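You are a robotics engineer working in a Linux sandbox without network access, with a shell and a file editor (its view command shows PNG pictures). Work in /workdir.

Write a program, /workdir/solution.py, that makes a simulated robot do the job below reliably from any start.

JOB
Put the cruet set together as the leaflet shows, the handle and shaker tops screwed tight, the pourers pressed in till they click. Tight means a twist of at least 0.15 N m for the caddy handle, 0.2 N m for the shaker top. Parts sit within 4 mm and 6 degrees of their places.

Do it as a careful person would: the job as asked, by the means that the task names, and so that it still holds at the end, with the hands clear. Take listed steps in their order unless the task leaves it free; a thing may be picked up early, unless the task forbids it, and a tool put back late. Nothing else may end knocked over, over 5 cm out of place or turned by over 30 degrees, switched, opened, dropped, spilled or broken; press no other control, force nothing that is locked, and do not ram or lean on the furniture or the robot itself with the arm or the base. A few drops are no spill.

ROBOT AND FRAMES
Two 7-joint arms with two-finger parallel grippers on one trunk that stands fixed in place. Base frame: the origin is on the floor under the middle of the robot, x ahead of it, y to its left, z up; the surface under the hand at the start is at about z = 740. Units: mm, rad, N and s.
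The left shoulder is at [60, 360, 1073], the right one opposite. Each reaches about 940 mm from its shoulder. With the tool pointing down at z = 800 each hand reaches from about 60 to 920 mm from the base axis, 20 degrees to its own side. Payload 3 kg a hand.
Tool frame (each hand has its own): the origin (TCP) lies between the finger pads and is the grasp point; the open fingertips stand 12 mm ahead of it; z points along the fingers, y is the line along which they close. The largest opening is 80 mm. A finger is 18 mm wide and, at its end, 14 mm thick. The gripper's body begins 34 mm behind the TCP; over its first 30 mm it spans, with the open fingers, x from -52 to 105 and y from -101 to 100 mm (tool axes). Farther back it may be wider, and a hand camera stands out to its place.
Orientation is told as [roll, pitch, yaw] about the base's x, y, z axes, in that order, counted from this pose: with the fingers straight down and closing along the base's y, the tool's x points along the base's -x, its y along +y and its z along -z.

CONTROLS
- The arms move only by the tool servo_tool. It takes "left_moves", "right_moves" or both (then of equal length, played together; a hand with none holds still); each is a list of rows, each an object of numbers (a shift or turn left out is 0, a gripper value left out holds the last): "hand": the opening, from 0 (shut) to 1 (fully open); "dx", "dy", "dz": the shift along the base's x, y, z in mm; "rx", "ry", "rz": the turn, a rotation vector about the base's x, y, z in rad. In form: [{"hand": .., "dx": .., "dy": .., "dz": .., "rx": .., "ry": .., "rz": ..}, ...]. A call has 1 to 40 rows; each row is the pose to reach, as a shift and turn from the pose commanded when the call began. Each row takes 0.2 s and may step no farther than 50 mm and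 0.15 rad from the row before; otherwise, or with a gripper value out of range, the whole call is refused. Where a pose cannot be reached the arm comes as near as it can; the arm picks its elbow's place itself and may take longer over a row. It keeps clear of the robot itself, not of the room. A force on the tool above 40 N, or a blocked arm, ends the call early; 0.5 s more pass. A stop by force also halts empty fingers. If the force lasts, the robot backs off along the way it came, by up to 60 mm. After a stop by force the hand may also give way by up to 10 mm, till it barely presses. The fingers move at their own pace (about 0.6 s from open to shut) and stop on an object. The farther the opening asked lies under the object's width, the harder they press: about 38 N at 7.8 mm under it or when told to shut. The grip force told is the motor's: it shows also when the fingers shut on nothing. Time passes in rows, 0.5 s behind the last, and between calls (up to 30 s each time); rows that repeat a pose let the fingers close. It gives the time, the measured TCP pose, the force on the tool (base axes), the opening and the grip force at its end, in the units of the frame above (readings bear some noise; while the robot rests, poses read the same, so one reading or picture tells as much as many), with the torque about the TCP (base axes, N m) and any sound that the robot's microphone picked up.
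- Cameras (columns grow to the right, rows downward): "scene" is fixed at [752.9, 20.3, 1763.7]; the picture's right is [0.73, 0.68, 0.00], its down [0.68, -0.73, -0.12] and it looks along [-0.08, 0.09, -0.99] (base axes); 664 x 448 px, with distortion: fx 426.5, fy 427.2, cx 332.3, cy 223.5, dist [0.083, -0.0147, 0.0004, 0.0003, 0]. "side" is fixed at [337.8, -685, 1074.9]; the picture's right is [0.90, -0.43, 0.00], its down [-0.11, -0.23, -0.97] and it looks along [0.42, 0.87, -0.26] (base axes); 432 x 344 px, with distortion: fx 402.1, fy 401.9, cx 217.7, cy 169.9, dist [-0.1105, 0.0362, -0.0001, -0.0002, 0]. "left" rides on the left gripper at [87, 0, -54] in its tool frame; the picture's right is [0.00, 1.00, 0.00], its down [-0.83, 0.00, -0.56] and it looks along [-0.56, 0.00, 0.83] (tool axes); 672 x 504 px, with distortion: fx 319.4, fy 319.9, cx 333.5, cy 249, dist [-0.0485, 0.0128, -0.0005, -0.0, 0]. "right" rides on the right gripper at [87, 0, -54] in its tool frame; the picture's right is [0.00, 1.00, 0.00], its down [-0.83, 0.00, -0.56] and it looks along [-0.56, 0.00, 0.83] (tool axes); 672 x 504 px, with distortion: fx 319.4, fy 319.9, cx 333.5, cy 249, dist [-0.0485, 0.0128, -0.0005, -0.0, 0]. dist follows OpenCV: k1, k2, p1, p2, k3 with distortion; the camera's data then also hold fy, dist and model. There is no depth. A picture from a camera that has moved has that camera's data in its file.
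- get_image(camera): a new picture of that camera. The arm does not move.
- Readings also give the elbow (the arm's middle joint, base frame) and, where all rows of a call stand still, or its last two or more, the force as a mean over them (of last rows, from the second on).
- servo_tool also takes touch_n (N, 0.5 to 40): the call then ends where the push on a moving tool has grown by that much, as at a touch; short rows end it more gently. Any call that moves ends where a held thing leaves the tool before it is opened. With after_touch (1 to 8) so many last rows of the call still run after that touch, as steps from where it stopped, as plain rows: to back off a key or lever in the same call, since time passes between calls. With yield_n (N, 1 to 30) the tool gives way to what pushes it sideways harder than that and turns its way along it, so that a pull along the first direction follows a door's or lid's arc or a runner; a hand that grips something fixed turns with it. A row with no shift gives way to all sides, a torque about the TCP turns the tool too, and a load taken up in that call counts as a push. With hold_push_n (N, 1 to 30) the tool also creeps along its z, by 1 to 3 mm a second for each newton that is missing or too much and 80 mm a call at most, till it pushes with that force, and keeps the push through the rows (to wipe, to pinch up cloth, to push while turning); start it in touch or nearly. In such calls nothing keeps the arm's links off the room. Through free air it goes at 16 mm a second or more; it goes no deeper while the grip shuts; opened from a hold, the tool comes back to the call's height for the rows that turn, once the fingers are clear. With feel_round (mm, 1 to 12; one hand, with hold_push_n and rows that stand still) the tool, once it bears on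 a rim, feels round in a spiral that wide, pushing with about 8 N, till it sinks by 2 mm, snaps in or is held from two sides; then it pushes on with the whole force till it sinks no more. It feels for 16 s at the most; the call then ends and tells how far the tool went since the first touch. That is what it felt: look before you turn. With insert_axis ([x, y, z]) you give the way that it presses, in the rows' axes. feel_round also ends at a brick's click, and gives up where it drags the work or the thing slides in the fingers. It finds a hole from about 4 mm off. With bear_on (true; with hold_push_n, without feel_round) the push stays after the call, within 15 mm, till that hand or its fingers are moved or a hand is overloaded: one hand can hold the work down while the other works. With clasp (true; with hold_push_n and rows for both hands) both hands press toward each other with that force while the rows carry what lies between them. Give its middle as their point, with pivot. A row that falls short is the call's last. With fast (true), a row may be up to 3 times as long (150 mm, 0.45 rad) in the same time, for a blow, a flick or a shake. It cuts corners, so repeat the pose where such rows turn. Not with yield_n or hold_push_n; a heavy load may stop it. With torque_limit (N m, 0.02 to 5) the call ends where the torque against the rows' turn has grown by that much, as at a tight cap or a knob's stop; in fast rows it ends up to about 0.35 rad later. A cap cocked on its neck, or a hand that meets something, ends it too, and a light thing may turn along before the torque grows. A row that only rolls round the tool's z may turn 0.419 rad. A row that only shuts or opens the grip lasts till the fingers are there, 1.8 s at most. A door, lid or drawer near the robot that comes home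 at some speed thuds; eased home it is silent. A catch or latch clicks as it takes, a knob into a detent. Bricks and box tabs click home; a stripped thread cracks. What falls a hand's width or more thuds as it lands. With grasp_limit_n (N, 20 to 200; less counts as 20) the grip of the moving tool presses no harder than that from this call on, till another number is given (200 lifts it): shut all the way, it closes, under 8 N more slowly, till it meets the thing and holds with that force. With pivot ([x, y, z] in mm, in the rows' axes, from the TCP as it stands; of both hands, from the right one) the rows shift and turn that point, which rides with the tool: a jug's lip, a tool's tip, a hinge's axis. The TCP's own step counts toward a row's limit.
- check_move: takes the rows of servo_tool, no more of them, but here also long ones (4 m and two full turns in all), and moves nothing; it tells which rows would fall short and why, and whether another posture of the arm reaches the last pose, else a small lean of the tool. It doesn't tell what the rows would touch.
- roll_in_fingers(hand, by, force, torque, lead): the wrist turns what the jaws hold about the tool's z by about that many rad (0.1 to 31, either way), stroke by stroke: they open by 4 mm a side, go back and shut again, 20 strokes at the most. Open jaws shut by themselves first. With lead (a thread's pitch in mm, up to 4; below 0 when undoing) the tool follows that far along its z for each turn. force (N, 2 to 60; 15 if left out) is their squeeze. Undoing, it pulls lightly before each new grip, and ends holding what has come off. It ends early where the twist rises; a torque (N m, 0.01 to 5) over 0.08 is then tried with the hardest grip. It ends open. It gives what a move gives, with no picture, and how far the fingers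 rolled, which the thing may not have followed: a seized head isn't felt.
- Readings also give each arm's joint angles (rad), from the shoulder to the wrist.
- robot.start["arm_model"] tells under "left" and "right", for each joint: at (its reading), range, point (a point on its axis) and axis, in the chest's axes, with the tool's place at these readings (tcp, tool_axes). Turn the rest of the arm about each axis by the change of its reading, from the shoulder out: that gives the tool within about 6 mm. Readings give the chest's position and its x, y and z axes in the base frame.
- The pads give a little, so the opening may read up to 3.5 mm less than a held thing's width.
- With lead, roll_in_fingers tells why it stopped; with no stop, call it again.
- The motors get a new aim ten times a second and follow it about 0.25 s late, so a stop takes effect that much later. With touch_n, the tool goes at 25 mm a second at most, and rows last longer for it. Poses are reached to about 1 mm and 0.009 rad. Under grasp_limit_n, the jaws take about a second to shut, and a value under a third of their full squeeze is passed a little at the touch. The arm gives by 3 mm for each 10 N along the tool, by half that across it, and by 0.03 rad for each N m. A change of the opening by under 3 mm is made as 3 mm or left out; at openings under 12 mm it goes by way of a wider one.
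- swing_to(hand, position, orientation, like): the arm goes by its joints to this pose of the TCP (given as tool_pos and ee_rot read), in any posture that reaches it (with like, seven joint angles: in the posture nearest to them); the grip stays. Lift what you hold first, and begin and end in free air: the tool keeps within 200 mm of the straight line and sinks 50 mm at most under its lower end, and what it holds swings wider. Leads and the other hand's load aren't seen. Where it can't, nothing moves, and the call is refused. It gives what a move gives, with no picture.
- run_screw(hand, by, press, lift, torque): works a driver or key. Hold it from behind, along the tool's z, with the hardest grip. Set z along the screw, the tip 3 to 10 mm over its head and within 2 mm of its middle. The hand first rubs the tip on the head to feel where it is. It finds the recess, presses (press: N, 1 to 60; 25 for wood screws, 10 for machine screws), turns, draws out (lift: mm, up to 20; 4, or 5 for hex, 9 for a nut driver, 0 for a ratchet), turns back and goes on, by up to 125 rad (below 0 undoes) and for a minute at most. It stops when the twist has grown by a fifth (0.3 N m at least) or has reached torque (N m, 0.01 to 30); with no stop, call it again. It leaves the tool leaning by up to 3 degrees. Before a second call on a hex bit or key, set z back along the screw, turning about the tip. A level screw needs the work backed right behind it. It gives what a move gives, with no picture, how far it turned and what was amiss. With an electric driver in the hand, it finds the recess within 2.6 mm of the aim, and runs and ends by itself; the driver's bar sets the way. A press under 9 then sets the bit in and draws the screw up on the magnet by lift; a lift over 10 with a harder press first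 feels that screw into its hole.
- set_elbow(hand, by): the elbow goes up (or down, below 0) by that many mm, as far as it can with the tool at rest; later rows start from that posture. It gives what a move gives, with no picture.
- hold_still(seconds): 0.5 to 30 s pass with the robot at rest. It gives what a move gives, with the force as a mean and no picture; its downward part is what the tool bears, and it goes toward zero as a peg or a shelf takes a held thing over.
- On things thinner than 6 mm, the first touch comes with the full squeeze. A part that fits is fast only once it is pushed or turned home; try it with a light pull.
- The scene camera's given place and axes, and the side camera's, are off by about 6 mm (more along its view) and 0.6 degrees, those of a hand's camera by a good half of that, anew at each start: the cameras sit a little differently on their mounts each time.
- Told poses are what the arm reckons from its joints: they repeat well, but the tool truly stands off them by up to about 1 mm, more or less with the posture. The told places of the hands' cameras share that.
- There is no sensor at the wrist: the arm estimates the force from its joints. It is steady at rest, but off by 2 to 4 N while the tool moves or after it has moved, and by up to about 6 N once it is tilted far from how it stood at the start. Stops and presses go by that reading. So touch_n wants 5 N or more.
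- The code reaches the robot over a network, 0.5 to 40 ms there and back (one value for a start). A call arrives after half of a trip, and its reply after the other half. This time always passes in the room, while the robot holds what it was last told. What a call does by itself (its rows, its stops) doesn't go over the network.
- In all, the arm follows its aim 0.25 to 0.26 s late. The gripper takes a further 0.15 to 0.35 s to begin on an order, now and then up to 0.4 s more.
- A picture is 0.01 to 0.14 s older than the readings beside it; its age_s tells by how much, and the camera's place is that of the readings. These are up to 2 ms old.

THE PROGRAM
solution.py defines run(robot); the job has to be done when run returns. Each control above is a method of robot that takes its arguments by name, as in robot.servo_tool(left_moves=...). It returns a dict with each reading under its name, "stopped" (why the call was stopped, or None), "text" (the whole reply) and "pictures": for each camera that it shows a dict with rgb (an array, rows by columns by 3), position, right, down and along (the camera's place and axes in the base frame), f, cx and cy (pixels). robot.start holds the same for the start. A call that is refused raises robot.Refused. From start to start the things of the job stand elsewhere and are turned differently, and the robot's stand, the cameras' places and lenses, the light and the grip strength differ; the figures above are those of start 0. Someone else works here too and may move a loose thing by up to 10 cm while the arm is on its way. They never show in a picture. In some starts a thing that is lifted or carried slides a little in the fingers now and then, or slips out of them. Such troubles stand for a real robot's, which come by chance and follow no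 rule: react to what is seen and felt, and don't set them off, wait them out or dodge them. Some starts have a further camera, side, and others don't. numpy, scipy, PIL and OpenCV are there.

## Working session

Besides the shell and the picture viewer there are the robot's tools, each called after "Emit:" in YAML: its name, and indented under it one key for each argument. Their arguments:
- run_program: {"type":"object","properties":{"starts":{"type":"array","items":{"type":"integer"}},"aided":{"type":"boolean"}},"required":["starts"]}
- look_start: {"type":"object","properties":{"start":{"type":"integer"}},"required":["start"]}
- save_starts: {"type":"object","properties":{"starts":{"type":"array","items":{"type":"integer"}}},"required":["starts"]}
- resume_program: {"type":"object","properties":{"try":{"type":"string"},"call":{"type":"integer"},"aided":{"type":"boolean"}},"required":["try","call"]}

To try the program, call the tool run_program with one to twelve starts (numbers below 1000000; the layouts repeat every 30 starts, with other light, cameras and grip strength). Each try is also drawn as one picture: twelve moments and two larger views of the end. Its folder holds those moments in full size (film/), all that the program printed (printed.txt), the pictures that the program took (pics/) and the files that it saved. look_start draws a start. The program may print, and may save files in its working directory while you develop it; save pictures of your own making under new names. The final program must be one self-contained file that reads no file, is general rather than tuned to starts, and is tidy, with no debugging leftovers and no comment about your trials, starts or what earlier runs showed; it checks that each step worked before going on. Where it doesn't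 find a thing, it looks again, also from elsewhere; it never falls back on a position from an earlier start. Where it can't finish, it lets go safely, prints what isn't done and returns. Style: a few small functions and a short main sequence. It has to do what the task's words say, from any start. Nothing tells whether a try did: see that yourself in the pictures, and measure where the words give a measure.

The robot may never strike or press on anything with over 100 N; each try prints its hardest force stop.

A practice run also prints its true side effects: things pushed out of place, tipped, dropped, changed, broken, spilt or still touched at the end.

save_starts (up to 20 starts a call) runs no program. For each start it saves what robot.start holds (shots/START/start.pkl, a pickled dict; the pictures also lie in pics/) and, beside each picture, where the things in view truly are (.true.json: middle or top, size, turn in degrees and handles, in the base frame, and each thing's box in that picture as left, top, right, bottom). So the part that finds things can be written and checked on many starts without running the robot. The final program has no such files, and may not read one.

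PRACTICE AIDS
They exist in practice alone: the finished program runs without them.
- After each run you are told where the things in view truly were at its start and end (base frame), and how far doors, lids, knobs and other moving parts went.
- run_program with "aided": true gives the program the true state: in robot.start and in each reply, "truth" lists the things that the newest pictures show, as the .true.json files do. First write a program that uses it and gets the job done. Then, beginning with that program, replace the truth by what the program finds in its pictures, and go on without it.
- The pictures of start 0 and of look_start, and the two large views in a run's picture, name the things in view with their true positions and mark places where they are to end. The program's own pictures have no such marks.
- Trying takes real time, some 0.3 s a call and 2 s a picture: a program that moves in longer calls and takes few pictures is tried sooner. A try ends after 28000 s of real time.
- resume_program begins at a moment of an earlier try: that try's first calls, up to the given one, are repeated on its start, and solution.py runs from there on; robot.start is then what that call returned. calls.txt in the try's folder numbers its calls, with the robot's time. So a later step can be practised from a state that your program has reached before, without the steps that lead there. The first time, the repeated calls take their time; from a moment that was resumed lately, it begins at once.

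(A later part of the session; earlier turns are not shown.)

```bash
cd /workdir; ls; ls old; md5sum solution.py old/final_v7.py; cat build.sh; wc -l p_*.py solution.py
```

```text
build.sh
data.py
devlib.py
drops.py
e1.py
e10.py
e11.py
e12.py
e13.py
e14.py
e2.py
e3.py
e4.py
e5.py
e6.py
e7.py
e8.py
e9.py
fitdim.py
hooks.py
log.txt
mk.sh
mkdrops.py
mock.py
mont.py
mounts.pkl
old
old_vision.py
p_arm.py
p_job.py
p_job_partial.py
p_vision.py
pics
rl.py
runs
shots
solution.py
start0
stop_early.py
t1.py
t10.py
t11.py
t12.py
t13.py
t14.py
t15.py
t16.py
t17.py
t18.py
t19.py
t2.py
t20.py
t21.py
t22.py
t23.py
t24.py
t25.py
t26.py
t27.py
t28.py
t29.py
t3.py
t4.py
t5.py
t6.py
t7.py
t8.py
t9.py
t_list.py
tools.py
v
x1.py
x2.py
x3.py
final_v4.py
final_v7.py
p_arm.py
p_arm_v3.py
p_arm_v4.py
p_arm_v5.py
p_arm_v6.py
p_arm_v7.py
p_job.py
p_job_v3.py
p_job_v4.py
p_job_v5.py
p_job_v6.py
p_job_v7.py
p_vision.py
p_vision_v3.py
p_vision_v4.py
p_vision_v5.py
p_vision_v6.py
p_vision_v7.py
e98ca82846c76f219b40e5a291725716  solution.py
e98ca82846c76f219b40e5a291725716  old/final_v7.py
#!/bin/bash
cd /workdir
if [ "$1" = dev ]; then shift; cat p_vision.py p_arm.py p_job.py "$@" > solution.py; else cat p_vision.py p_arm.py p_job.py | grep -v '# dev$' > solution.py; fi
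python3 -c "import solution" && wc -l solution.py
   235 p_arm.py
   526 p_job.py
    78 p_job_partial.py
   281 p_vision.py
  1023 solution.py
  2143 total
```

```bash
cd /workdir; cat p_vision.py
```

```text
"""Assembles the cruet set: base, gallery plate, handle, jars, shaker tops, bottles, pourers.

Lengths are in mm and angles in rad. A part's place is the middle of its foot. A hand's pose is
[x, y, z, roll, pitch, yaw]; with all angles at zero the fingers point down and the camera is at the back.
"""
from contextlib import suppress
from dataclasses import dataclass

import cv2
import numpy as np
from scipy.spatial.distance import cdist
from scipy.spatial.transform import Rotation as Rot

UP = np.array([0.0, 0.0, 1.0])
TABLE = 740.0
np.set_printoptions(precision=2, suppress=True, linewidth=200, legacy="1.25")  # dev
log = lambda *a, f=open("log.txt", "w", buffering=1): print(*a, file=f)  # dev


def heading(angle):
    return np.array([np.cos(angle), np.sin(angle), 0.0])


def azimuth(vector):
    return np.arctan2(vector[1], vector[0])


def span(vector):
    return np.hypot(vector[0], vector[1])


def wrap(angle, period=2 * np.pi):
    return (angle + period / 2) % period - period / 2


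def spin(yaw, pitch=0.0):
    return Rot.from_euler("ZY", [yaw, pitch])


# ---------------------------------------------------------------- shapes

def solid(profile, half=0.0, at=(0.0, 0.0), spacing=3.0):
    """Edge points of a (radius, height) profile swept round an axis, or round a square of that half width.

    A row holds the place, the edge's direction, the normals of its two faces, and 1 for a crease.
    """
    profile = np.array(profile, float)
    steps = np.diff(profile, axis=0)
    faces = steps[:, ::-1] * [1, -1] / np.hypot(*steps.T)[:, None]
    centre, rows = np.array([*at, 0.0]), []

    def normal(face, angle):
        return face[0] * heading(angle) + face[1] * UP

    for (r, z), below, above in zip(profile[1:-1], faces, faces[1:]):
        count = max(3, round(r * np.pi / 2 / spacing))
        for side in np.arange(4) * np.pi / 2:
            out, along = heading(side), heading(side + np.pi / 2)
            rim = [(half * out + s * along, side) for s in np.arange(spacing / 2 - half, half, spacing)]
            rim += [(half * (out + along), side + (k + 0.5) / count * np.pi / 2) for k in range(count)]
            rows += [[*(centre + p + r * heading(a) + z * UP), *heading(a + np.pi / 2),
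                      *normal(below, a), *normal(above, a), below @ above < 0.86] for p, a in rim]
    for start, step, face in zip(profile, steps, faces):
        count = round(abs(step[1]) / spacing) if face[0] > 0 and not half else 0
        for r, z in (start + step * (k + 0.5) / count for k in range(count)):
            rows += [[*(centre + r * heading(a) + z * UP), *normal(step / np.hypot(*step), a),
                      *normal(face, a - np.pi / 24), *normal(face, a + np.pi / 24), 0]
                     for a in np.arange(24) * np.pi / 12]
    return np.array(rows)


def bore(radius, height, at):
    return solid([(radius + 5, height), (radius, height), (radius, 0), (radius + 5, 0)], at=at, spacing=4)


@dataclass(eq=False)
class Kind:
    """What is known of one sort of part."""
    edges: np.ndarray
    floor: float                # height of its foot as it is laid out
    grip: float                 # height over the foot at which it is taken
    width: float                # the opening when it is held there
    entry: float = 0.0          # how far its foot sinks from the rim of its seat to where it rests
    proud: float = 0.0          # how far it sinks from there as it is fastened
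    waist: float = 0.0          # where along it it is taken when it lies
    seen: float = 0.36          # the agreement with a picture from which it counts as found
    tint: tuple = (-1, 1, -1)   # least and most red over green, least green over blue
    period: float = 0.0         # the turn after which it looks the same; 0 if it is round
    profile: np.ndarray = None

    def __post_init__(self):
        self.height, self.girth = self.edges[:, 2].max(), span(self.edges.T).max()
        filled = np.vstack([self.edges[:, :3] * (k, k, 1) for k in np.linspace(1, 0, 8)])
        self.bulk = filled[np.unique(np.round(filled / 8), axis=0, return_index=True)[1]]


def turned(profile, mouth, **facts):
    top = profile[-1][1]
    edges = solid([(0, 0), *profile, (mouth, top)] + [(mouth, top - 1)] * (mouth > 0))
    return Kind(edges, profile=np.array(profile, float), **facts)


BASE = Kind(np.vstack([solid([(0, 0), (30, 0), (30, 16), (0, 16)], half=45, spacing=4),
                       solid([(12, 16), (12, 50), (0, 50)], spacing=6), solid([(3, 58), (3, 68), (0, 68)], spacing=5)]),
            floor=TABLE, grip=46, width=23.5, seen=0.6, tint=(-0.01, 0.09, 0.07), period=np.pi / 2)
PLATE = Kind(np.vstack([solid([(0, 0), (28.7, 0), (28.7, 7.4), (0, 7.4)], half=43.3, spacing=4),
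                        bore(24.2, 7, (-39, 39)), bore(24.2, 7, (39, -39)),
                        bore(20, 7, (39, 39)), bore(20, 7, (-39, -39))]),
             floor=755, grip=5, width=65, entry=8, seen=0.55, tint=(0.06, 1, 0.06), period=np.pi)
HANDLE = turned([(10.5, 0), (10.5, 13), (6, 20), (6, 95), (14.5, 99), (14.5, 113), (10, 118)], 0,
                floor=745, grip=106.5, width=28.8, entry=4, proud=6, waist=106, tint=(0, 1, 0.05))
JAR = turned([(16, 0), (19, 3), (19, 74.5), (15, 78.5), (15, 90)], 13,
             floor=745, grip=75, width=37.3, entry=42, waist=66, seen=0.38)
TOP = turned([(19, 0), (19, 14.8), (16.1, 18)], 1.4, floor=745, grip=15, width=37, entry=7, proud=4, waist=15, seen=0.5)
OIL, VINEGAR = (turned([(21, 0), (23, 2), (23, 85), (18.5, 94), (11.5, 105.5), (11.5, 122)], 8,
                       floor=745, grip=118, width=22.5, entry=42, waist=80, seen=0.42, tint=tint)
                for tint in ((-1, -0.05, 0.1), (0, 1, 0.08)))
POURER = turned([(6.5, 0), (8, 14), (11.5, 14), (11.5, 23), (9, 25), (4.5, 25), (2.5, 56)], 1.6,
                floor=747, grip=28, width=21.6, entry=12.6, proud=1.4, waist=27, seen=0.3)


# ---------------------------------------------------------------- seeing

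class View:
    """One picture, with the camera's place corrected by the mount's measured shift and turn."""

    def __init__(self, data, mount=np.zeros(6)):
        self.data, self.mount = data, np.array(mount, float)
        self.axes = np.array([data["right"], data["down"], data["along"]], float)
        self.eye = data["position"] + self.mount[:3] @ self.axes
        self.rgb = cv2.GaussianBlur(data["rgb"].astype(np.float32), (0, 0), 0.7)
        self.rgb *= 100 / np.median(self.rgb.max(axis=2))
        gx, gy = (cv2.Sobel(self.rgb, cv2.CV_32F, *d, scale=1 / 8) for d in ((1, 0), (0, 1)))
        xx, yy, xy = (cv2.GaussianBlur(g.sum(2), (0, 0), 0.9) for g in (gx * gx, gy * gy, gx * gy))
        strength = xx + yy + 3 * np.median(xx + yy) + 1.5
        self.grain = np.dstack([xx - yy, 2 * xy]) / strength[..., None]

    def project(self, points, mount=None):
        mount = self.mount if mount is None else mount
        axes = Rot.from_rotvec(mount[3:]).as_matrix() @ self.axes
        q = (points - (self.data["position"] + mount[:3] @ self.axes)) @ axes.T
        depth = np.maximum(q[..., 2], 1.0)
        x, y = np.clip(q[..., 0] / depth, -2, 2), np.clip(q[..., 1] / depth, -2, 2)
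        k1, k2, p1, p2, k3 = self.data.get("dist", np.zeros(5))
        r = x * x + y * y
        scale = 1 + r * (k1 + r * (k2 + r * k3))
        u = x * scale + 2 * p1 * x * y + p2 * (r + 2 * x * x)
        v = y * scale + 2 * p2 * x * y + p1 * (r + 2 * y * y)
        return np.stack([self.data["f"] * u + self.data["cx"],
                         self.data.get("fy", self.data["f"]) * v + self.data["cy"]], -1)

    def outline(self, kind, place, turn):
        """The part's edge points that the camera sees, with their unit normals in the picture."""
        eye = turn.inv().apply(self.eye - place)
        first, second = (((eye - kind.edges[:, :3]) * kind.edges[:, k:k + 3]).sum(1) > 0 for k in (6, 9))
        seen = kind.edges[(first != second) | (first & (kind.edges[:, 12] > 0))]
        if kind.profile is not None:
            rays = seen[:, :3] + np.geomspace(0.01, 0.4, 16)[:, None, None] * (eye - seen[:, :3])
            girth = np.interp(rays[..., 2], kind.profile[:, 1], kind.profile[:, 0], 0, 0)
            seen = seen[(np.hypot(rays[..., 0], rays[..., 1]) > girth - 0.7).all(0)]
        points = place + turn.apply(seen[:, :3])
        along = self.project(points + 0.1 * turn.apply(seen[:, 3:6])) - self.project(points)
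        return seen[:, :3], along[:, ::-1] * [1, -1] / (np.hypot(*along.T)[:, None] + 1e-12)


def sample(image, pixels):
    return cv2.remap(image, pixels.astype(np.float32), None, cv2.INTER_LINEAR, borderMode=cv2.BORDER_CONSTANT)


def agreement(view, kind, places, turn, grain=None, most=1000):
    """How well the picture's edges run along the part's outline, at each of some neighbouring places."""
    points, normals = view.outline(kind, places.mean(0), turn)
    some = np.linspace(0, len(points) - 1, min(most, len(points))).astype(int)
    found = sample(view.grain if grain is None else grain, view.project(places[:, None] + turn.apply(points[some])))
    nx, ny = normals[some].T
    return (found[..., 0] * (nx * nx - ny * ny) + found[..., 1] * 2 * nx * ny).mean(1)


def match(views, kind, place, turn):
    return np.mean([agreement(view, kind, place[None], turn)[0] for view in views])


def nearest_edges(view, pixels, normals, reach):
    """For each point the distance along its normal to the best edge within reach, and that edge's weight."""
    steps = np.arange(-reach - 1, reach + 1.01, 0.5)
    colours = sample(view.rgb, pixels[:, None] + steps[None, :, None] * normals[:, None])
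    slope = np.linalg.norm(colours[:, 2:] - colours[:, :-2], axis=2)
    peak = (slope[:, 1:-1] >= slope[:, :-2]) & (slope[:, 1:-1] > slope[:, 2:])
    merit = peak * slope[:, 1:-1] * np.exp(-(steps[2:-2] / reach) ** 2)
    rows, best = np.arange(len(pixels)), merit.argmax(1)
    left, mid, right = (slope[rows, best + k] for k in range(3))
    offset = steps[best + 2] + 0.25 * (right - left) / np.maximum(2 * mid - left - right, 1e-6)
    inside = (colours.sum(2) > 0).all(1) & (merit.max(1) > 0)
    return np.where(inside, offset, 0), inside * mid ** 2 / (mid ** 2 + 30)


def refine(views, kind, place, turn, freedom, reaches, mount_freedom=(0,) * 6):
    """Fits the part's outline to the pictures' edges; returns its place and turn, and the change of the mount.

    A freedom tells how far each of three shifts and three turns may well be off.
    """
    scale = np.array([*freedom, *mount_freedom], float)
    free = np.eye(12)[scale > 0] * scale
    x = np.zeros(len(free))

    def state(x):
        change = x @ free
        return place + change[:3], Rot.from_rotvec(change[3:6]) * turn, change[6:]

    def pixels(view, points, x):
        p, r, mount = state(x)
        return view.project(p + r.apply(points), view.mount + mount)

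    for reach in reaches:
        slopes, gaps, weights = [], [], []
        for view in views:
            points, normals = view.outline(kind, *state(x)[:2])
            now = pixels(view, points, x)
            gap, weight = nearest_edges(view, now, normals, reach)
            slopes.append(np.array([((pixels(view, points, x + d) - now) * normals).sum(1) / 1e-3
                                    for d in 1e-3 * np.eye(len(x))]).T)
            gaps.append(gap)
            weights.append(weight)
        slopes, gaps, weights = np.vstack(slopes), np.hstack(gaps), np.hstack(weights)
        step = np.zeros(len(x))
        for spread in np.geomspace(reach, max(0.4, reach / 5), 8):
            w = weights / (1 + ((gaps - slopes @ step) / spread) ** 2) ** 2
            step = np.linalg.solve(slopes.T @ (w[:, None] * slopes) + np.eye(len(x)), slopes.T @ (w * gaps) - x)
        x = x + step
    return state(x)


def tinted(view, kind, places, turn):
    """Whether the picture has the part's colour where the part would be, at each place."""
    probes = ([28 * heading(a) + 10 * UP for a in np.arange(4) * np.pi / 2] if kind.period
              else np.outer([0.4, 0.6, 0.7, 0.9], kind.height * UP))
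    colour = np.median(sample(view.rgb, view.project(places[:, None] + turn.apply(probes))), axis=1)
    red, green, blue = colour.T / np.maximum(colour.sum(1), 1)
    return (kind.tint[0] < red - green) & (red - green < kind.tint[1]) & (green - blue > kind.tint[2]) & (green > 0)


def end_for_end(views, place, turn):
    """A lying jar's outline fits either way round: returns the place and turn with the neck where the thread shows."""
    def texture(height):
        spots = place + turn.apply([(0, y, height + z) for y in range(-12, 13, 3) for z in range(-3, 4)])
        return sum(np.linalg.norm(sample(view.grain, view.project(spots[None])), axis=2).mean() for view in views)

    return (place, turn) if texture(85) > texture(-8) else (place + turn.apply(77.5 * UP), spin(np.pi) * turn)


def leeway(kind, turn):
    """How far a resting part may be off in a fit; one that stands on its foot keeps to its floor."""
    if kind is PLATE or turn.apply(UP)[2] < 0.7:
        return 3, 3, 2, 0.04, 0.04, 0.1
    return 3, 3, 0, 0, 0, 0.1 * bool(kind.period)


def search(views, kind, centre, radius, turns, taken=(), step=3.0):
    """The best match (agreement, place, turn) of a part whose foot is level with the centre, off the taken places."""
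    grains = [cv2.GaussianBlur(view.grain, (0, 0), 0.4 * step * view.data["f"] / np.linalg.norm(view.eye - centre))
              for view in views]
    side = np.arange(-7.5, 8) * step
    tile = np.array([(x, y, 0) for x in side for y in side])
    ticks = np.arange(-np.ceil(radius / 16 / step), np.ceil(radius / 16 / step) + 1) * 16 * step
    rough = []
    for middles in (centre + tile + (x, y, 0) for x in ticks for y in ticks):
        free = span((middles - centre).T) <= radius
        for place in taken:
            free &= span((middles - place).T) > 22
        for turn in turns if free.any() else ():
            places = middles[free] - turn.apply(kind.height / 2 * UP) * [1, 1, 0]
            places = places[np.any([tinted(view, kind, places, turn) for view in views], axis=0)]
            if len(places):
                scores = sum(agreement(view, kind, places, turn, grain, most=90) for view, grain in zip(views, grains))
                rough.append((scores.max(), places[scores.argmax()], turn))
    found = [(0.0, centre, turns[0])]
    for _, place, turn in sorted(rough, key=lambda m: -m[0])[:8]:
        place, turn, _ = refine(views, kind, place, turn, leeway(kind, turn), (6, 3, 2, 2))
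        found.append((match(views, kind, place, turn), place, turn))
    log("   search", [(round(m[0], 2), *m[1].round()) for m in sorted(found, key=lambda m: -m[0])[:4]])  # dev
    return max(found, key=lambda m: m[0])
```

```bash
cd /workdir; cat p_arm.py
```

```text
# ---------------------------------------------------------------- moving

ALOFT = 933.0       # what is higher than this clears every part
SKIM = 768.0        # what is higher than this clears the trays


class Trouble(Exception):
    """A step did not go as it should."""


@dataclass(eq=False)
class Part:
    name: str
    kind: Kind
    host: "Part" = None         # the part that it goes on
    offset: tuple = (0, 0, 0)   # its place on the host
    place: np.ndarray = None
    turn: Rot = Rot.identity()
    handled: bool = False       # it has left the place where it was laid out
    seated: bool = False
    tries: int = 0              # how often the hand has reached for it since it fell over
    wound: float = 0.0          # how far it has been turned on its thread
    fast: bool = False
    setbacks: int = 0

    @property
    def seat(self):
        return self.host.place + self.host.turn.apply(self.offset)

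    @property
    def rest(self):
        """Its seat, or just over it as long as it is not fastened."""
        return self.seat + self.kind.proud * (not self.fast) * UP

    @property
    def axis(self):
        return self.turn.apply(UP)

    @property
    def middle(self):
        return self.place + self.axis * self.kind.height / 2

    @property
    def lying(self):
        return self.axis[2] < 0.7

    @property
    def grip_at(self):
        """Where along its axis it is taken; a lying part is tried at another spot each time."""
        if not self.lying:
            return self.kind.grip
        length = self.kind.height
        return np.clip((self.kind.waist - 0.38 * length * max(self.tries - 1, 0)) % length, 2, length - 2)

    @property
    def grip_point(self):
        return self.place + self.axis * self.grip_at

    @property
    def grip_width(self):
        if not self.lying:
            return self.kind.width
        return 2 * np.interp(self.grip_at + np.arange(-9, 10), *self.kind.profile.T[::-1]).max() - 1


def turn_of(pose):
    return Rot.from_euler("xyz", pose[3:])


def hand_points(opening):
    """Points that fill the hand's body, its front box, its camera and its fingers, in the hand's axes."""
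    boxes = [(-20, 20, -101, 101, 34, 64), (30, 52, -20, 20, 45, 83), (-110, -72, -20, 20, 48, 85)]
    boxes += [(-9, 9, side * opening / 2, side * (opening / 2 + thick), low, high)
              for side in (-1, 1) for thick, low, high in ((14, -12, 8), (28, 8, 34))]
    grids = (np.meshgrid(*(np.linspace(a, b, int(abs(b - a) / 11) + 2) for a, b in zip(box[::2], box[1::2])))
             for box in boxes)
    return np.vstack([np.reshape(grid, (3, -1)).T for grid in grids])


def level(pose, height):
    return np.array([*pose[:2], height, *pose[3:]])


def lowest(pose, points=hand_points(0)):
    return pose[2] + turn_of(pose).apply(points)[:, 2].min()


def aloft(pose):
    """The pose raised, if need be, till the empty hand clears every part."""
    return level(pose, pose[2] + max(ALOFT - lowest(pose), 0))


def gaps(points, pose, parts):
    """From each of the hand's points to each point of the parts nearby: how far aside it is, and how far above."""
    near = [p for p in parts if span(p.middle - pose[:3]) < 230]
    cloud = np.vstack([np.zeros((1, 3))] + [p.place + p.turn.apply(p.kind.bulk) for p in near])
    points = pose[:3] + turn_of(pose).apply(points)
    return cdist(points[:, :2], cloud[:, :2]), points[:, 2:] - cloud[:, 2]


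def subdivide(poses, step):
    """The straight way from the first pose through the others, in steps of one row."""
    path = []
    for a, b in zip(poses, poses[1:]):
        count = int(np.ceil(max(np.linalg.norm((b - a)[:3]) / step, np.linalg.norm((b - a)[3:]) / 0.13) - 1e-6))
        path += [a + (b - a) * (k + 1) / count for k in range(count)]
    return path


class Arm:
    def __init__(self, robot, name):
        self.robot, self.name, self.reply = robot, name, robot.start
        self.side = 1 if name == "left" else -1
        self.shoulder = np.array([60.0, 360.0 * self.side, 1073.0])
        self.home = np.array([400.0, 420.0 * self.side, 1050.0, 0, 0, 0])
        self.mount = np.zeros(6)
        self.load = None        # the held part
        self.hold = None        # its place and turn in the hand's axes
        self.width = 0.0        # the opening at which it was taken
        self.spare = None       # a free spot of the table on this arm's side

    def read(self, what):
        return np.array(self.reply[f"{self.name}_{what}"])

    def posed(self, place, turn):
        """The pose, with its yaw counted within the range of this arm's wrist."""
        roll, pitch, yaw = turn.as_euler("xyz")
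        return np.array([*place, roll, pitch, wrap(yaw + 1.3 * self.side) - 1.3 * self.side])

    @property
    def pose(self):
        return self.posed(self.read("tool_pos"), Rot.from_euler("xyz", self.read("ee_rot")))

    def over(self, point, yaw):
        """The pose with the fingers down at a point; they lean outward where the arm would fall short."""
        return self.posed(point, spin(yaw, -np.clip((span(point - self.shoulder) - 770) / 200, 0, 0.6)))

    def bringing(self, place, turn):
        """The pose that brings the held part to this place and turn."""
        hand = turn * self.hold[1].inv()
        return self.posed(place - hand.apply(self.hold[0]), hand)

    def twist(self, pose):
        """The yaw of the hand against the arm."""
        return pose[5] - azimuth(pose[:3] - self.shoulder)

    def can_twist_to(self, pose):
        return -3.4 < self.side * self.twist(pose) < 1.8

    def servo(self, rows, **options):
        self.reply = self.robot.servo_tool(**{f"{self.name}_moves": rows}, **options)
        if self.reply["stopped"] or "heard" in self.reply["text"]:  # dev
            log("   stop", self.reply["time"], self.pose, self.read("ft_force"), self.reply["stopped"], [l for l in self.reply["text"].split("\n") if "heard" in l])  # dev
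        if self.load:
            pose, part = self.pose, self.load
            part.place, part.turn = pose[:3] + turn_of(pose).apply(self.hold[0]), turn_of(pose) * self.hold[1]
            if abs(self.read("gripper_width") - self.width) > 3:
                part.place = part.place - (part.kind.height - part.kind.grip + 12) * UP
                self.take(part if self.read("gripper_width") > 3 else None)
                raise Trouble(f"the {part.name} slipped in the fingers")
        return self.reply["stopped"]

    def play(self, poses, **options):
        """Runs through the poses, one to a row; returns why the call was stopped, if it was."""
        now = self.pose
        changes = ([*(pose - now)[:3], *(turn_of(pose) * turn_of(now).inv()).as_rotvec()] for pose in poses)
        return self.servo([dict(zip(("dx", "dy", "dz", "rx", "ry", "rz"), map(float, c))) for c in changes], **options)

    def move(self, *poses, slack=4.0, **options):
        """Goes straight through the poses, making good a miss once; tells whether a touch stopped it near the last."""
        path, stopped, may_miss = subdivide([self.pose, *poses], 40), None, True
        while path:
            turns = np.cumsum([0] + [np.linalg.norm((b - a)[3:]) for a, b in zip(path, path[1:])])
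            count = min(39, np.searchsorted(turns, 2.9))
            rows, path = path[:count], path[count:]
            stopped = self.play(rows + rows[-1:], **options)
            miss = np.abs(self.pose - rows[-1])
            if miss[:3].max() > (slack if stopped else 4) or miss[3:].max() > 0.08:
                log("   miss", self.pose, rows[-1], [l for l in self.reply["text"].split("\n") if "reach" in l or "joint an" in l and self.name in l])  # dev
                if stopped or not may_miss:
                    raise Trouble(f"the {self.name} hand " + ("met something" if stopped else "fell short"))
                path, may_miss = subdivide([self.pose, rows[-1]], 40) + path, False
        return bool(stopped)

    def travel(self, pose):
        """Takes the empty hand to a pose by way of the free air over the parts."""
        self.move(aloft(self.pose), aloft(pose), pose)

    def sink(self, depth, force, step=2.0):
        """Goes straight down till the push has grown by the force; tells whether it has."""
        count = min(int(np.ceil(depth / step)), 38)
        return bool(self.servo([{"dz": -depth * min(k / count, 1)} for k in range(1, count + 3)], touch_n=force))

    def grip(self, opening):
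        """Opens or shuts the fingers, a second time if a stop has halted them."""
        if opening:
            self.load = None
        rows = [{"hand": min(opening / 80, 1.0)}]
        if self.servo(rows):
            self.servo(rows)

    def take(self, part):
        """Notes how the part sits in the hand."""
        back = turn_of(self.pose).inv()
        self.load, self.width = part, self.read("gripper_width")
        self.hold = part and (back.apply(part.place - self.pose[:3]), back * part.turn)

    def park(self):
        if np.abs(self.pose - self.home).max() > 5:
            self.travel(self.home)

    def unwind(self):
        """Swings the empty hand home, into the arm's usual posture."""
        if np.abs(self.pose - self.home).max() > 5:
            self.move(level(0.75 * self.pose + 0.25 * self.home, 1080))
            self.reply = self.robot.swing_to(hand=self.name, position=self.home[:3].tolist(), orientation=[0, 0, 0],
                                             like=[0, 0, 0, 2.5, 0, 0.8, 0])

    def look(self):
        """A picture from the hand's camera, whose place is reckoned from the TCP so that the two agree."""
        reply = self.robot.get_image(camera=self.name)
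        data = reply["pictures"][self.name]
        position = self.pose[:3] - np.dot([42.0, 93.5], [data["down"], data["along"]])
        note(self, reply)  # dev
        return View({**data, "position": position}, self.mount)

    def look_at(self, centre, back, swing, height):
        """A picture taken short of a place, swung round it from the side of the shoulder."""
        yaw = azimuth(centre - self.shoulder) + swing
        self.travel(self.over(np.array([*(centre - back * heading(yaw))[:2], height]), yaw))
        if self.read("gripper_width") < 75:
            self.grip(80)
        return self.look()
```

```bash
cd /workdir; cat p_job.py
```

```text
# ---------------------------------------------------------------- finding

STILL_THERE = 0.22      # the agreement from which a part counts as being where it is expected

# The middles of three overlapping stretches of the table, which are searched for the parts.
AHEAD, TO_THE_LEFT, TO_THE_RIGHT = (np.array([x, y, TABLE]) for x, y in ((670, 50), (700, 300), (700, -220)))

# Where the hand stands to look at a thing: how far short of it, how far swung round it, and how high.
FAR_STATIONS = [(200, 0, 1080), (170, -0.7, 980), (170, 0.7, 980)]
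NEAR_STATIONS = [(0, 0, 950), (0, 0, 830), (0, -1.5, 860), (0, 1.5, 860)]


def standing(kind):
    return [spin(yaw) for yaw in np.arange(-kind.period / 2, kind.period / 2, 0.14)] or [spin(0)]


def calibrate(arm, base, stations, radius):
    """Finds the base, and from pictures of it from several sides, how the hand's camera truly sits."""
    for first in range(3):
        views = [arm.look_at(base.place, *stations[first])]
        score, place, turn = search(views, BASE, level(base.place, TABLE), radius, standing(BASE))
        if score < BASE.seen:
            continue
        base.place = place
        views += [arm.look_at(place, *station) for k, station in enumerate(stations) if k != first]
        place, turn, change = refine(views, BASE, place, turn, (10, 10, 0, 0, 0, 0.1), (16, 12, 8, 4, 2, 2, 2),
                                     mount_freedom=(5, 5, 5, 0.01, 0.01, 0.01))
        scores = [match([View(view.data, arm.mount + change)], BASE, place, turn) for view in views]
        log(" calibrate", arm.name, place, np.array(scores), (arm.mount + change) * [1, 1, 1, 57, 57, 57])  # dev
        if min(scores) > BASE.seen:
            base.place, base.turn, arm.mount = place, turn, arm.mount + change
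            return
    raise Trouble("the base is not to be seen")


def postures(part, centre, radius, parts):
    """The ways the part may rest round a centre: each a level patch (middle, radius) for its foot, and its turns."""
    kind, (base, plate) = part.kind, parts[:2]
    if not part.handled or kind is BASE:
        return [(level(centre, kind.floor), radius, standing(kind))]
    rises = (16, 58)[:1 + plate.seated] if span(base.place - centre) < radius + 80 else ()
    on_caddy = [(level(base.place, TABLE + rise), 80) for rise in rises]
    floors = [(level(centre, floor), radius) for floor in {kind.floor, TABLE, TABLE + 5}] + on_caddy
    beds = [(level(centre, TABLE + 2), radius)] + on_caddy[1:]
    quarters = [[spin(yaw, np.pi / 2) for yaw in yaws] for yaws in np.arange(64).reshape(4, 16) * np.pi / 32]
    return ([(*floor, standing(kind)) for floor in floors] +
            [(middle + kind.girth * UP, size, lying) for middle, size in beds for lying in quarters if kind.waist])


def sighted(views, part, options, others):
    """Searches the pictures for the part in these postures, away from the others; tells whether it was found."""
    taken = [p.middle for p in others if not p.kind.period]
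    score, place, turn = max((search(views, part.kind, *option, taken) for option in options), key=lambda f: f[0])
    log(" sighted", part.name, options[0][1], round(score, 2), place, turn.apply(UP))  # dev
    if score > part.kind.seen:
        part.place, part.turn = place, turn
        if part.kind is JAR and part.lying:
            part.place, part.turn = end_for_end(views, place, turn)
    return score > part.kind.seen


def locate(arm, wanted, centre, radius, parts):
    """Finds the wanted parts round a centre, looking again from other sides and then all round it if need be.

    The loose parts beside them are checked as well, so that none is taken for another. Clear glass comes last.
    """
    ring = [centre + 170 * heading(angle) for angle in np.arange(6) * np.pi / 3]
    looks = [(centre, radius, 0.5, 0), (centre, radius, 0.5, 0.6), (centre, max(radius, 130), 0, 0)]
    looks += [(place, 130, 0.5, 0) for place in ring if place[0] > 320 and 330 < span(place - arm.shoulder) < 830]
    for middle, scope, back, swing in looks:
        views = [arm.look_at(middle, back * scope, swing + side, min(850 + 0.8 * scope, 1090)) for side in (-0.4, 0.4)]
        known = [p for p in parts if p.place is not None and not (p in wanted and p.handled)]
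        missing = [p for p in wanted if p not in known]
        missing += [p for p in known if not p.seated and span(p.middle - middle) < 120
                    and not sighted(views, p, [(level(p.middle, p.place[2]), 6, [p.turn])], [])]
        for part in sorted(missing, key=lambda p: (p.kind is JAR, p in wanted)):
            area = (middle, scope) if part in wanted else (part.middle, 110)
            others = [p for p in parts if p.place is not None and p not in missing]
            if sighted(views, part, postures(part, *area, parts), others):
                missing.remove(part)
        wanted = [p for p in wanted if p in missing]
        if not wanted:
            return
    raise Trouble(f"the {wanted[0].name} is not to be seen")


def measure(views, part, freedom, reaches=(8, 4, 2, 2), least=STILL_THERE):
    """Sharpens the part's place by the pictures; the newest of them must show it there."""
    place, turn, _ = refine(views, part.kind, part.place, part.turn, freedom, reaches)
    score = match(views[-1:], part.kind, place, turn)
    log("   measure", part.name, round(score, 2), place, place - part.place, np.degrees((turn * part.turn.inv()).as_rotvec()))  # dev
    if score < least:
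        raise Trouble(f"the {part.name} is not where it was")
    part.place, part.turn = place, turn


def measure_load(arm):
    """Sees how the held part sits in the fingers now, for it may have slid down in them."""
    part, view = arm.load, arm.look()
    places = part.place + np.outer(np.arange(-10, 6, 0.25), UP)
    part.place = places[agreement(view, part.kind, places, part.turn).argmax()]
    freedom = (0.4, 0.4, 1, 0.01, 0.01, 0.02 * bool(part.kind.period))
    measure([view], part, freedom, (6, 3, 2, 2))
    log("   slid", part.place - places[40])  # dev
    arm.take(part)


def find_caddy(arm, base, plate):
    """Measures the caddy's place and turn, by the plate once that is on; returns the pictures that show it."""
    frames = [(PLATE, 50)] * plate.handled + [(BASE, 0)] * (not plate.fast)
    for height, swings in ((965, (1.4, -0.2)), (1000, (1.0, -0.6)), (1050, (0.6, -0.9))):
        views, found = [arm.look_at(base.place, height - 965, swing * arm.side, height) for swing in swings], []
        for radius in (10, 160):
            for kind, rise in frames:
                turns = [turn * base.turn for turn in standing(kind)]
                found.append(search(views, kind, level(base.place, TABLE + rise), radius, turns))
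            score, place, turn = max(found, key=lambda f: f[0])
            if score > PLATE.seen:
                break
        log(" caddy", round(score, 2), place, np.degrees(turn.as_rotvec()))  # dev
        if score > 0.3:
            moved = span(place - base.place)
            base.place, base.turn = level(place, TABLE), spin(turn.as_euler("xyz")[2])
            if moved < 25:
                return views
    raise Trouble("the caddy is not to be seen")


def sits(views, part):
    """Whether the pictures show the part on its seat. Notes its place if they do."""
    kind = part.kind
    freedom = (1.5, 1.5, 2 * (kind.entry < 40), 0, 0, 0.03 * bool(kind.period))
    place, turn, _ = refine(views, kind, part.rest, part.host.turn, freedom, (6, 3, 2, 2))
    score, off = match(views, kind, place, turn), place - part.seat
    part.seated = score > (STILL_THERE if part.seated else kind.seen) and span(off) < 4 and -4 < off[2] < 4 + kind.proud
    part.fast &= part.seated and off[2] < 4
    log("   seat", part.name, round(score, 2), off, np.degrees(turn.as_rotvec()), part.seated, part.fast)  # dev
    if part.seated:
        part.place, part.turn = place, part.host.turn
    return part.seated


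def inspect(arm, part, parts):
    """Measures the caddy, and sees whether the part sits on it; if it doesn't, measures the vessel that it goes on."""
    views = find_caddy(arm, *parts[:2])
    for p in parts[1:]:
        if p.seated:
            p.place, p.turn = p.rest, p.host.turn
    if not (part.handled and sits(views, part)) and not part.host.kind.period:
        sits(views, part.host)


# ---------------------------------------------------------------- handling

def fan(yaw):
    """Yaws all round, the nearest to this one first."""
    return yaw + np.array(sorted(np.arange(-15, 16) * 0.2, key=abs))


def clearest(arm, poses, opening, parts):
    """The first of the poses that leaves the hand room among the parts, or else the one that leaves the most."""
    points = hand_points(opening)
    return max(poses, key=lambda pose: (arm.can_twist_to(pose), min(np.maximum(*gaps(points, pose, parts)).min(), 9)))


def grasp(arm, part, poses, parts):
    """Comes down to the clearest of the poses, following the part by eye on the way, and shuts the fingers on it."""
    kind, views = part.kind, []
    opening = part.grip_width + (13 if part.lying else 22)
    floor = max(part.grip_point[2] - kind.girth, TABLE) if part.lying else min(part.place[2], TABLE + 5)
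    poses = [level(pose, pose[2] + max(floor + 2.5 - lowest(pose), 0)) for pose in poses]
    pose = clearest(arm, poses, opening, [p for p in parts if p is not part])
    arm.travel(aloft(pose))
    arm.grip(opening)
    above = 28 + (kind.girth if part.lying else kind.height - kind.grip)
    for rises in ([max(arm.pose[2] - pose[2], above)], [above], [12, 9, 6, 4, 2, 0]):
        if arm.move(*(level(pose, pose[2] + rise) for rise in rises), slack=8, touch_n=8):
            pose[2] = max(pose[2], arm.pose[2] - rises[-1]) + 1.5
        views.append(arm.look())
        shaded = rises[-1] == 0
        measure(views, part, leeway(kind, part.turn), least=0 if shaded else STILL_THERE)
        pose[:2] = part.grip_point[:2]
    if np.linalg.norm((pose - arm.pose)[:3]) > 1:
        arm.move(pose, touch_n=8)
    arm.grip(0)
    log(" grasp", part.name, arm.reply["time"], arm.pose, arm.read("gripper_width"), arm.read("finger_force"))  # dev
    part.handled, part.seated = True, False
    if abs(arm.read("gripper_width") - part.grip_width) > 3 + 2 * part.lying:
        raise Trouble(f"the fingers missed the {part.name}")
    across = turn_of(arm.pose).apply([0, 1, 0])
    part.place = part.place + across * ((arm.pose[:3] - part.grip_point) @ across)
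    if not kind.period and not part.lying:
        part.turn = spin(pose[5])
    arm.take(part)


def pick(arm, part, parts, yaws=fan(0)):
    """Takes a part from above: the plate through its two big holes, a lying part round its waist."""
    if part.kind is PLATE:
        poses = [arm.posed(part.grip_point, part.turn * spin(yaw)) for yaw in (np.pi / 4, -3 * np.pi / 4)]
    else:
        yaws = azimuth(part.axis) + np.array([0, np.pi]) if part.lying else yaws
        poses = [arm.over(part.grip_point, yaw) for yaw in yaws]
    grasp(arm, part, poses, parts)


def carry(arm, places, turn, parts):
    """Carries the held part over these places in short steps, no higher than the things on the way call for."""
    part = arm.load
    points = np.vstack([hand_points(arm.width), arm.hold[0] + arm.hold[1].apply(part.kind.bulk)])
    others = [p for p in parts if p is not part]

    def clearing(pose):
        aside, above = gaps(points, pose, others)
        return pose[2] + max(SKIM - lowest(pose, points), 7 - above[aside < 10].min(initial=np.inf))

    way = [level(pose, 0) for pose in (arm.pose, *(arm.bringing(place, turn) for place in places))]
    for pose in way[1:-1]:
        pose[5] += arm.twist(way[-1]) - arm.twist(pose)
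    way = way[:1] + subdivide(way, 12)
    heights = [clearing(pose) for pose in way]
    log(" carry", part.name, arm.reply["time"], np.round(heights[::2]).astype(int), way[-1])  # dev
    for k in range(0, len(way), 2):
        height = max(heights[k:k + 3])
        if not -15 < height - arm.pose[2] < 2:
            arm.move(level(arm.pose, height))
        height = max(height, arm.pose[2])
        if arm.move(*(level(pose, height) for pose in way[k + 1:k + 3]), touch_n=10):
            raise Trouble(f"the {part.name} met something on the way")


def set_down(arm, place, turn, entry=0.0):
    """Lines the held part up just over the rim of its place and lowers it till it rests there."""
    part, play = arm.load, 2.5 + entry / 10
    for attempt in range(9):
        start = place + 0.55 * np.sqrt(attempt) * heading(2.4 * attempt) + (entry + 3) * UP
        arm.move(level(arm.pose, max(arm.pose[2], arm.bringing(start, turn)[2])))
        measure_load(arm)
        for share in (1, 1 / 2, 1 / 3):
            arm.move(arm.pose + share * (arm.bringing(start, turn) - arm.pose), touch_n=8)
        touched = arm.sink(entry + 7 + play, 8)
        log(" set_down", part.name, arm.reply["time"], touched, part.place - place)  # dev
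        if touched and abs(part.place[2] - place[2]) < play:
            return
    raise Trouble(f"the {part.name} does not go into its place")


def let_go(arm):
    """Opens the fingers a little, and takes the hand straight up."""
    arm.grip(arm.read("gripper_width") + 16)
    arm.move(aloft(arm.pose))


def put_down(arm):
    """Lowers the held part till it touches, and lets go of it."""
    arm.load = None
    arm.sink(lowest(arm.pose) - TABLE, 6)
    let_go(arm)


def put_aside(arm, turn, parts):
    """Puts the held part down on the arm's spare spot."""
    carry(arm, [arm.spare - turn.apply(arm.load.kind.height / 2 * UP)], turn, parts)
    put_down(arm)


def stand_up(arm, part, parts):
    """Lays a fallen part where there is room, and takes it there at a slant so that the hand can turn it upright.

    A tall part is then stood on the table and taken from above; a short one stays in the slanted hand.
    """
    yaw = azimuth(arm.spare - arm.shoulder) - arm.side * np.pi / 2
    part.tries += 1
    pick(arm, part, parts)
    part.tries = 0
    put_aside(arm, spin(yaw - azimuth(part.axis)) * part.turn, parts)
    locate(arm, [part], arm.spare, 70, parts)
    if part.lying and abs(wrap(azimuth(part.axis) - yaw)) > 0.7:
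        raise Trouble(f"the {part.name} does not lie as it was laid")
    if part.lying:
        grasp(arm, part, [arm.posed(part.grip_point + 5 * UP, spin(azimuth(part.axis), 0.7))], parts)
        if part.kind.waist > 55:
            put_aside(arm, spin(yaw), parts)
            locate(arm, [part], arm.spare, 70, parts)
    if not arm.load and part.lying:
        raise Trouble(f"the {part.name} does not stand")


def recover(arm, parts):
    """Puts aside what the hand still holds, or else down where it is, and takes the hand away."""
    for way_out in (lambda: put_aside(arm, arm.load.turn, parts), lambda: put_down(arm), lambda: let_go(arm)):
        with suppress(Trouble, arm.robot.Refused):
            way_out() if arm.load else let_go(arm)
            return arm.unwind()


# ---------------------------------------------------------------- fastening

def regrip(arm, part, yaw):
    """Opens the fingers round a seated part, turns the hand to the yaw and takes the part anew."""
    height = part.seat[2] + part.kind.grip + 1.5
    arm.grip(part.kind.width + 12)
    arm.move(arm.over(level(part.place, height), yaw))
    measure([arm.look()], part, (1, 1, 2, 0, 0, 0))
    pose = arm.over(level(part.place, height), yaw)
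    if span(pose - arm.pose) > 0.7 or abs(pose[2] - arm.pose[2]) > 2:
        arm.move(pose)
    arm.grip(0)
    if abs(arm.read("gripper_width") - part.kind.width) > 3:
        raise Trouble(f"the fingers missed the {part.name}")


def stroke(arm, part, arc, push, torque):
    """Pushes on the held part and turns it clockwise; returns the angle turned and whether the torque stopped it."""
    before = arm.pose[5]
    if push > 15:
        arm.servo([{"dz": -0.08 * push * k} for k in (1, 2, 3)])
    rows = [{"rz": -float(angle)} for angle in [0] * 4 + list(np.linspace(0, arc, int(arc / 0.14) + 2)[1:])]
    stopped = arm.servo(rows, hold_push_n=push, torque_limit=torque)
    log("   stroke", arm.reply["time"], push, round(before - arm.pose[5], 2), torque, arm.pose, arm.read("ft_force"), arm.read("moment"))  # dev
    angle, pressed = before - arm.pose[5], arm.read("ft_force")[2]
    if pressed > 4:
        arm.servo([{"dz": 0.35 * float(pressed)}])
    part.place = level(arm.pose[:3], part.place[2])
    return angle, "torque" in (stopped or "")


def screw(arm, part, yaw, arc, thread, firm, finish):
    """Runs the held part down its thread, then tightens it under a firm push till the torque has stopped it twice.

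    A stop eases the twist again, so the last strokes go on by the finishing angle, while the fingers or the jar slip.
    """
    arm.load, stops, pulled_up = None, 0, 0.0
    for _ in range(32):
        if part.wound < thread:
            angle, stopped = stroke(arm, part, min(arc, thread - part.wound + 0.2), 9, 0.35)
            part.wound += max(angle, 0.4 * stopped)
        else:
            angle, stopped = stroke(arm, part, 0.5, firm, 0.3 if stops < 2 else 0.9)
            pulled_up += angle * (stops >= 2)
            stops += stopped
        if pulled_up > finish:
            return
        regrip(arm, part, yaw)
    raise Trouble(f"the {part.name} does not come tight")


def press(arm, part):
    """Presses the held part home till it clicks; if the fingers slide, their tips press on its shoulder."""
    arm.load = None
    for force, on_shoulder in ((22, False), (30, False), (30, True), (39, True)):
        if "snap" in arm.reply["text"]:
            return
        if on_shoulder:
            arm.grip(part.kind.width + 12)
            arm.move(level(arm.pose, part.seat[2] + 42))
            arm.grip(12)
        arm.sink(force * 0.5 + 6, force, step=0.8)
    if "snap" not in arm.reply["text"]:
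        raise Trouble(f"the {part.name} does not click")


# ---------------------------------------------------------------- the job

def list_parts():
    """The parts in the leaflet's order."""
    base = Part("base", BASE)
    plate = Part("gallery plate", PLATE, base, (0, 0, 50))
    handle = Part("handle", HANDLE, plate, (0, 0, 8))
    jars = [Part(f"{name} jar", JAR, plate, (39 * s, 39 * s, -34)) for name, s in (("first", 1), ("second", -1))]
    tops = [Part(f"top of the {jar.name}", TOP, jar, (0, 0, 79)) for jar in jars]
    bottles = [Part("oil bottle", OIL, plate, (-39, 39, -34)), Part("vinegar bottle", VINEGAR, plate, (39, -39, -34))]
    pourers = [Part(f"pourer of the {bottle.name}", POURER, bottle, (0, 0, 108)) for bottle in bottles]
    return [base, plate, handle, *jars, *tops, *bottles, *pourers]


def survey(left, right, parts):
    """Finds every part; returns a free spot between the robot and the trays."""
    base, plate, handle = parts[:3]
    jars, tops, bottles, pourers = (parts[k:k + 2] for k in (3, 5, 7, 9))
    base.place = AHEAD
    for arm, other in ((right, left), (left, right)):
        other.park()
        calibrate(arm, base, FAR_STATIONS, 300)
    locate(left, [plate, handle], TO_THE_LEFT, 300, parts)
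    locate(left, pourers, plate.place + (60, 0, 0), 130, parts)
    left.park()
    locate(right, tops + bottles, TO_THE_RIGHT, 300, parts)
    locate(right, jars, np.mean([p.place for p in tops + bottles], axis=0), 130, parts)
    for pair in (jars, tops, pourers):
        pair[0].place, pair[1].place = sorted((p.place for p in pair), key=lambda place: abs(place[1] - base.place[1]))
    spot = np.array([min(p.place[0] for p in tops) - 180, 0, TABLE])
    for arm in (left, right):
        arm.spare = np.array([max(spot[0] - 10, 410), 280 * arm.side, TABLE])
    return spot


def facing(arm, place):
    """The caddy's yaw at which this arm's wrist has the range to turn both shaker tops."""
    return azimuth(place - arm.shoulder) - 1.6


def place_base(left, right, parts, spot):
    """Sets the base down on the free spot with a corner to the front, and calibrates both cameras on it."""
    base, yaw = parts[0], facing(right, spot) + 0.12
    arm, other = sorted((left, right), key=lambda a: span(base.place - a.shoulder))
    other.park()
    locate(arm, [base], base.place, 130, parts)
    if span(base.place - spot) > 15:
        pick(arm, base, parts)
        turn = spin(wrap(yaw - base.turn.as_rotvec()[2], np.pi / 2)) * base.turn
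        carry(arm, [spot + (20, base.place[1], 0), spot], turn, parts)
        set_down(arm, spot, turn)
        let_go(arm)
    calibrate(arm, base, NEAR_STATIONS, 130)
    arm.park()
    calibrate(other, base, NEAR_STATIONS, 130)
    base.turn = spin(yaw + wrap(base.turn.as_rotvec()[2] - yaw, np.pi / 2))
    base.seated = base.fast = True


def move_caddy(arm, spot, swing, parts):
    """Lifts the caddy a little by its handle, brings it to the spot, turns it and sets it down again."""
    base, handle = parts[0], parts[2]
    pick(arm, handle, parts, fan(1.4 - swing / 2))
    arm.load, handle.seated = None, True
    lifted = arm.pose + (0, 0, 10, 0, 0, 0)
    there = np.array([*spot[:2], *lifted[2:]])
    arm.move(lifted)
    arm.move(there, there + (0, 0, 0, 0, 0, swing), touch_n=12)
    arm.sink(16, 6)
    let_go(arm)
    base.place, base.turn = spot, spin(swing) * base.turn


def working_yaws(arm, part, centre):
    """The yaws in which the hand may hold a part on its seat; for a part that is turned, where each stroke begins."""
    if part.kind is HANDLE:
        return [azimuth(part.seat - arm.shoulder) + 1.4]
    return [azimuth(part.seat - centre) + 0.55] if part.kind in (JAR, TOP) else fan(0)


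def bring(arm, part, parts):
    """Fetches the part and sets it on its seat, coming round the caddy from the side; the hand still holds it."""
    base, kind = parts[0], part.kind
    locate(arm, [part], part.middle, 130, parts)
    if part.lying:
        stand_up(arm, part, parts)
    if not arm.load:
        pick(arm, part, parts)
    rest, part.wound = part.rest, 0.0
    if kind is PLATE:
        own = part.turn.as_euler("xyz")[2]
        yaws = own + wrap(base.turn.as_rotvec()[2] - own, np.pi) + np.array([0, np.pi])
    else:
        yaws = fan(azimuth(rest - arm.shoulder) - 2 * arm.side) if part.lying else working_yaws(arm, part, base.place)
    poses = [arm.bringing(rest, spin(yaw)) for yaw in yaws]
    others = [p for p in parts if p not in (part, part.host)]
    turn = turn_of(clearest(arm, poses, kind.width + 16, others)) * arm.hold[1]
    side = azimuth(part.place - base.place)
    if span(rest - base.place) > 20:
        outward = azimuth(rest - base.place)
        side = outward + np.clip(wrap(side - outward), -1, 1)
    carry(arm, [base.place + (200 if kind is PLATE else 130) * heading(side), rest], turn, parts)
    set_down(arm, rest, turn, kind.entry)
    part.seated = True


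def fit(left, right, part, parts, spot):
    """Brings the part to its seat if it is not there, fastens it, and sees that it sits."""
    base, kind = parts[0], part.kind
    arm, other = (left, right) if kind in (PLATE, HANDLE, POURER) else (right, left)
    other.park()
    log("=====", part.name, arm.reply["time"])  # dev
    inspect(arm, part, parts)
    astray, swing = span(base.place - spot) > 25, wrap(facing(right, spot) - base.turn.as_rotvec()[2])
    if kind is PLATE and astray and not part.handled:
        base.fast = False
    elif kind in (JAR, TOP) and (astray or abs(swing) > 0.38):
        move_caddy(arm, spot, swing, parts)
        inspect(arm, part, parts)
    if not part.host.fast:
        raise Trouble(f"the {part.host.name} has left its place")
    if not part.seated:
        bring(arm, part, parts)
    yaws = working_yaws(arm, part, base.place)
    if kind.proud and (not arm.load or abs(arm.pose[4]) > 0.6):
        let_go(arm)
        pick(arm, part, parts, yaws)
    if kind is HANDLE:
        screw(arm, part, yaws[0], arc=3.0, thread=6.1 * 2 * np.pi, firm=12, finish=0.85)
    elif kind is TOP:
        screw(arm, part, yaws[0], arc=1.1, thread=1.5 * 2 * np.pi, firm=26, finish=1.8)
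    elif kind is POURER:
        press(arm, part)
    let_go(arm)
    part.seated = part.fast = True
    inspect(arm, part, parts)
    if not part.fast:
        raise Trouble(f"the {part.name} does not sit in its place")


def run(robot):
    left, right = Arm(robot, "left"), Arm(robot, "right")
    parts, spot = list_parts(), None
    while (part := next((p for p in parts if not p.fast), None)) and part.setbacks < 10:
        try:
            if spot is None:
                spot = survey(left, right, parts)
            elif part.kind is BASE:
                place_base(left, right, parts, spot)
            else:
                fit(left, right, part, parts, spot)
        except (Trouble, robot.Refused) as trouble:
            print("Trouble:", trouble)
            log("TROUBLE", trouble)  # dev
            part.setbacks, part.handled, part.fast = part.setbacks + 1, True, False
            for arm in (left, right):
                recover(arm, parts)
    for arm in (left, right):
        with suppress(Trouble, robot.Refused):
            arm.park()
    undone = [part.name for part in parts if not part.fast]
    print("Not done: " + ", ".join(undone) if undone else "The cruet set is assembled.")
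```

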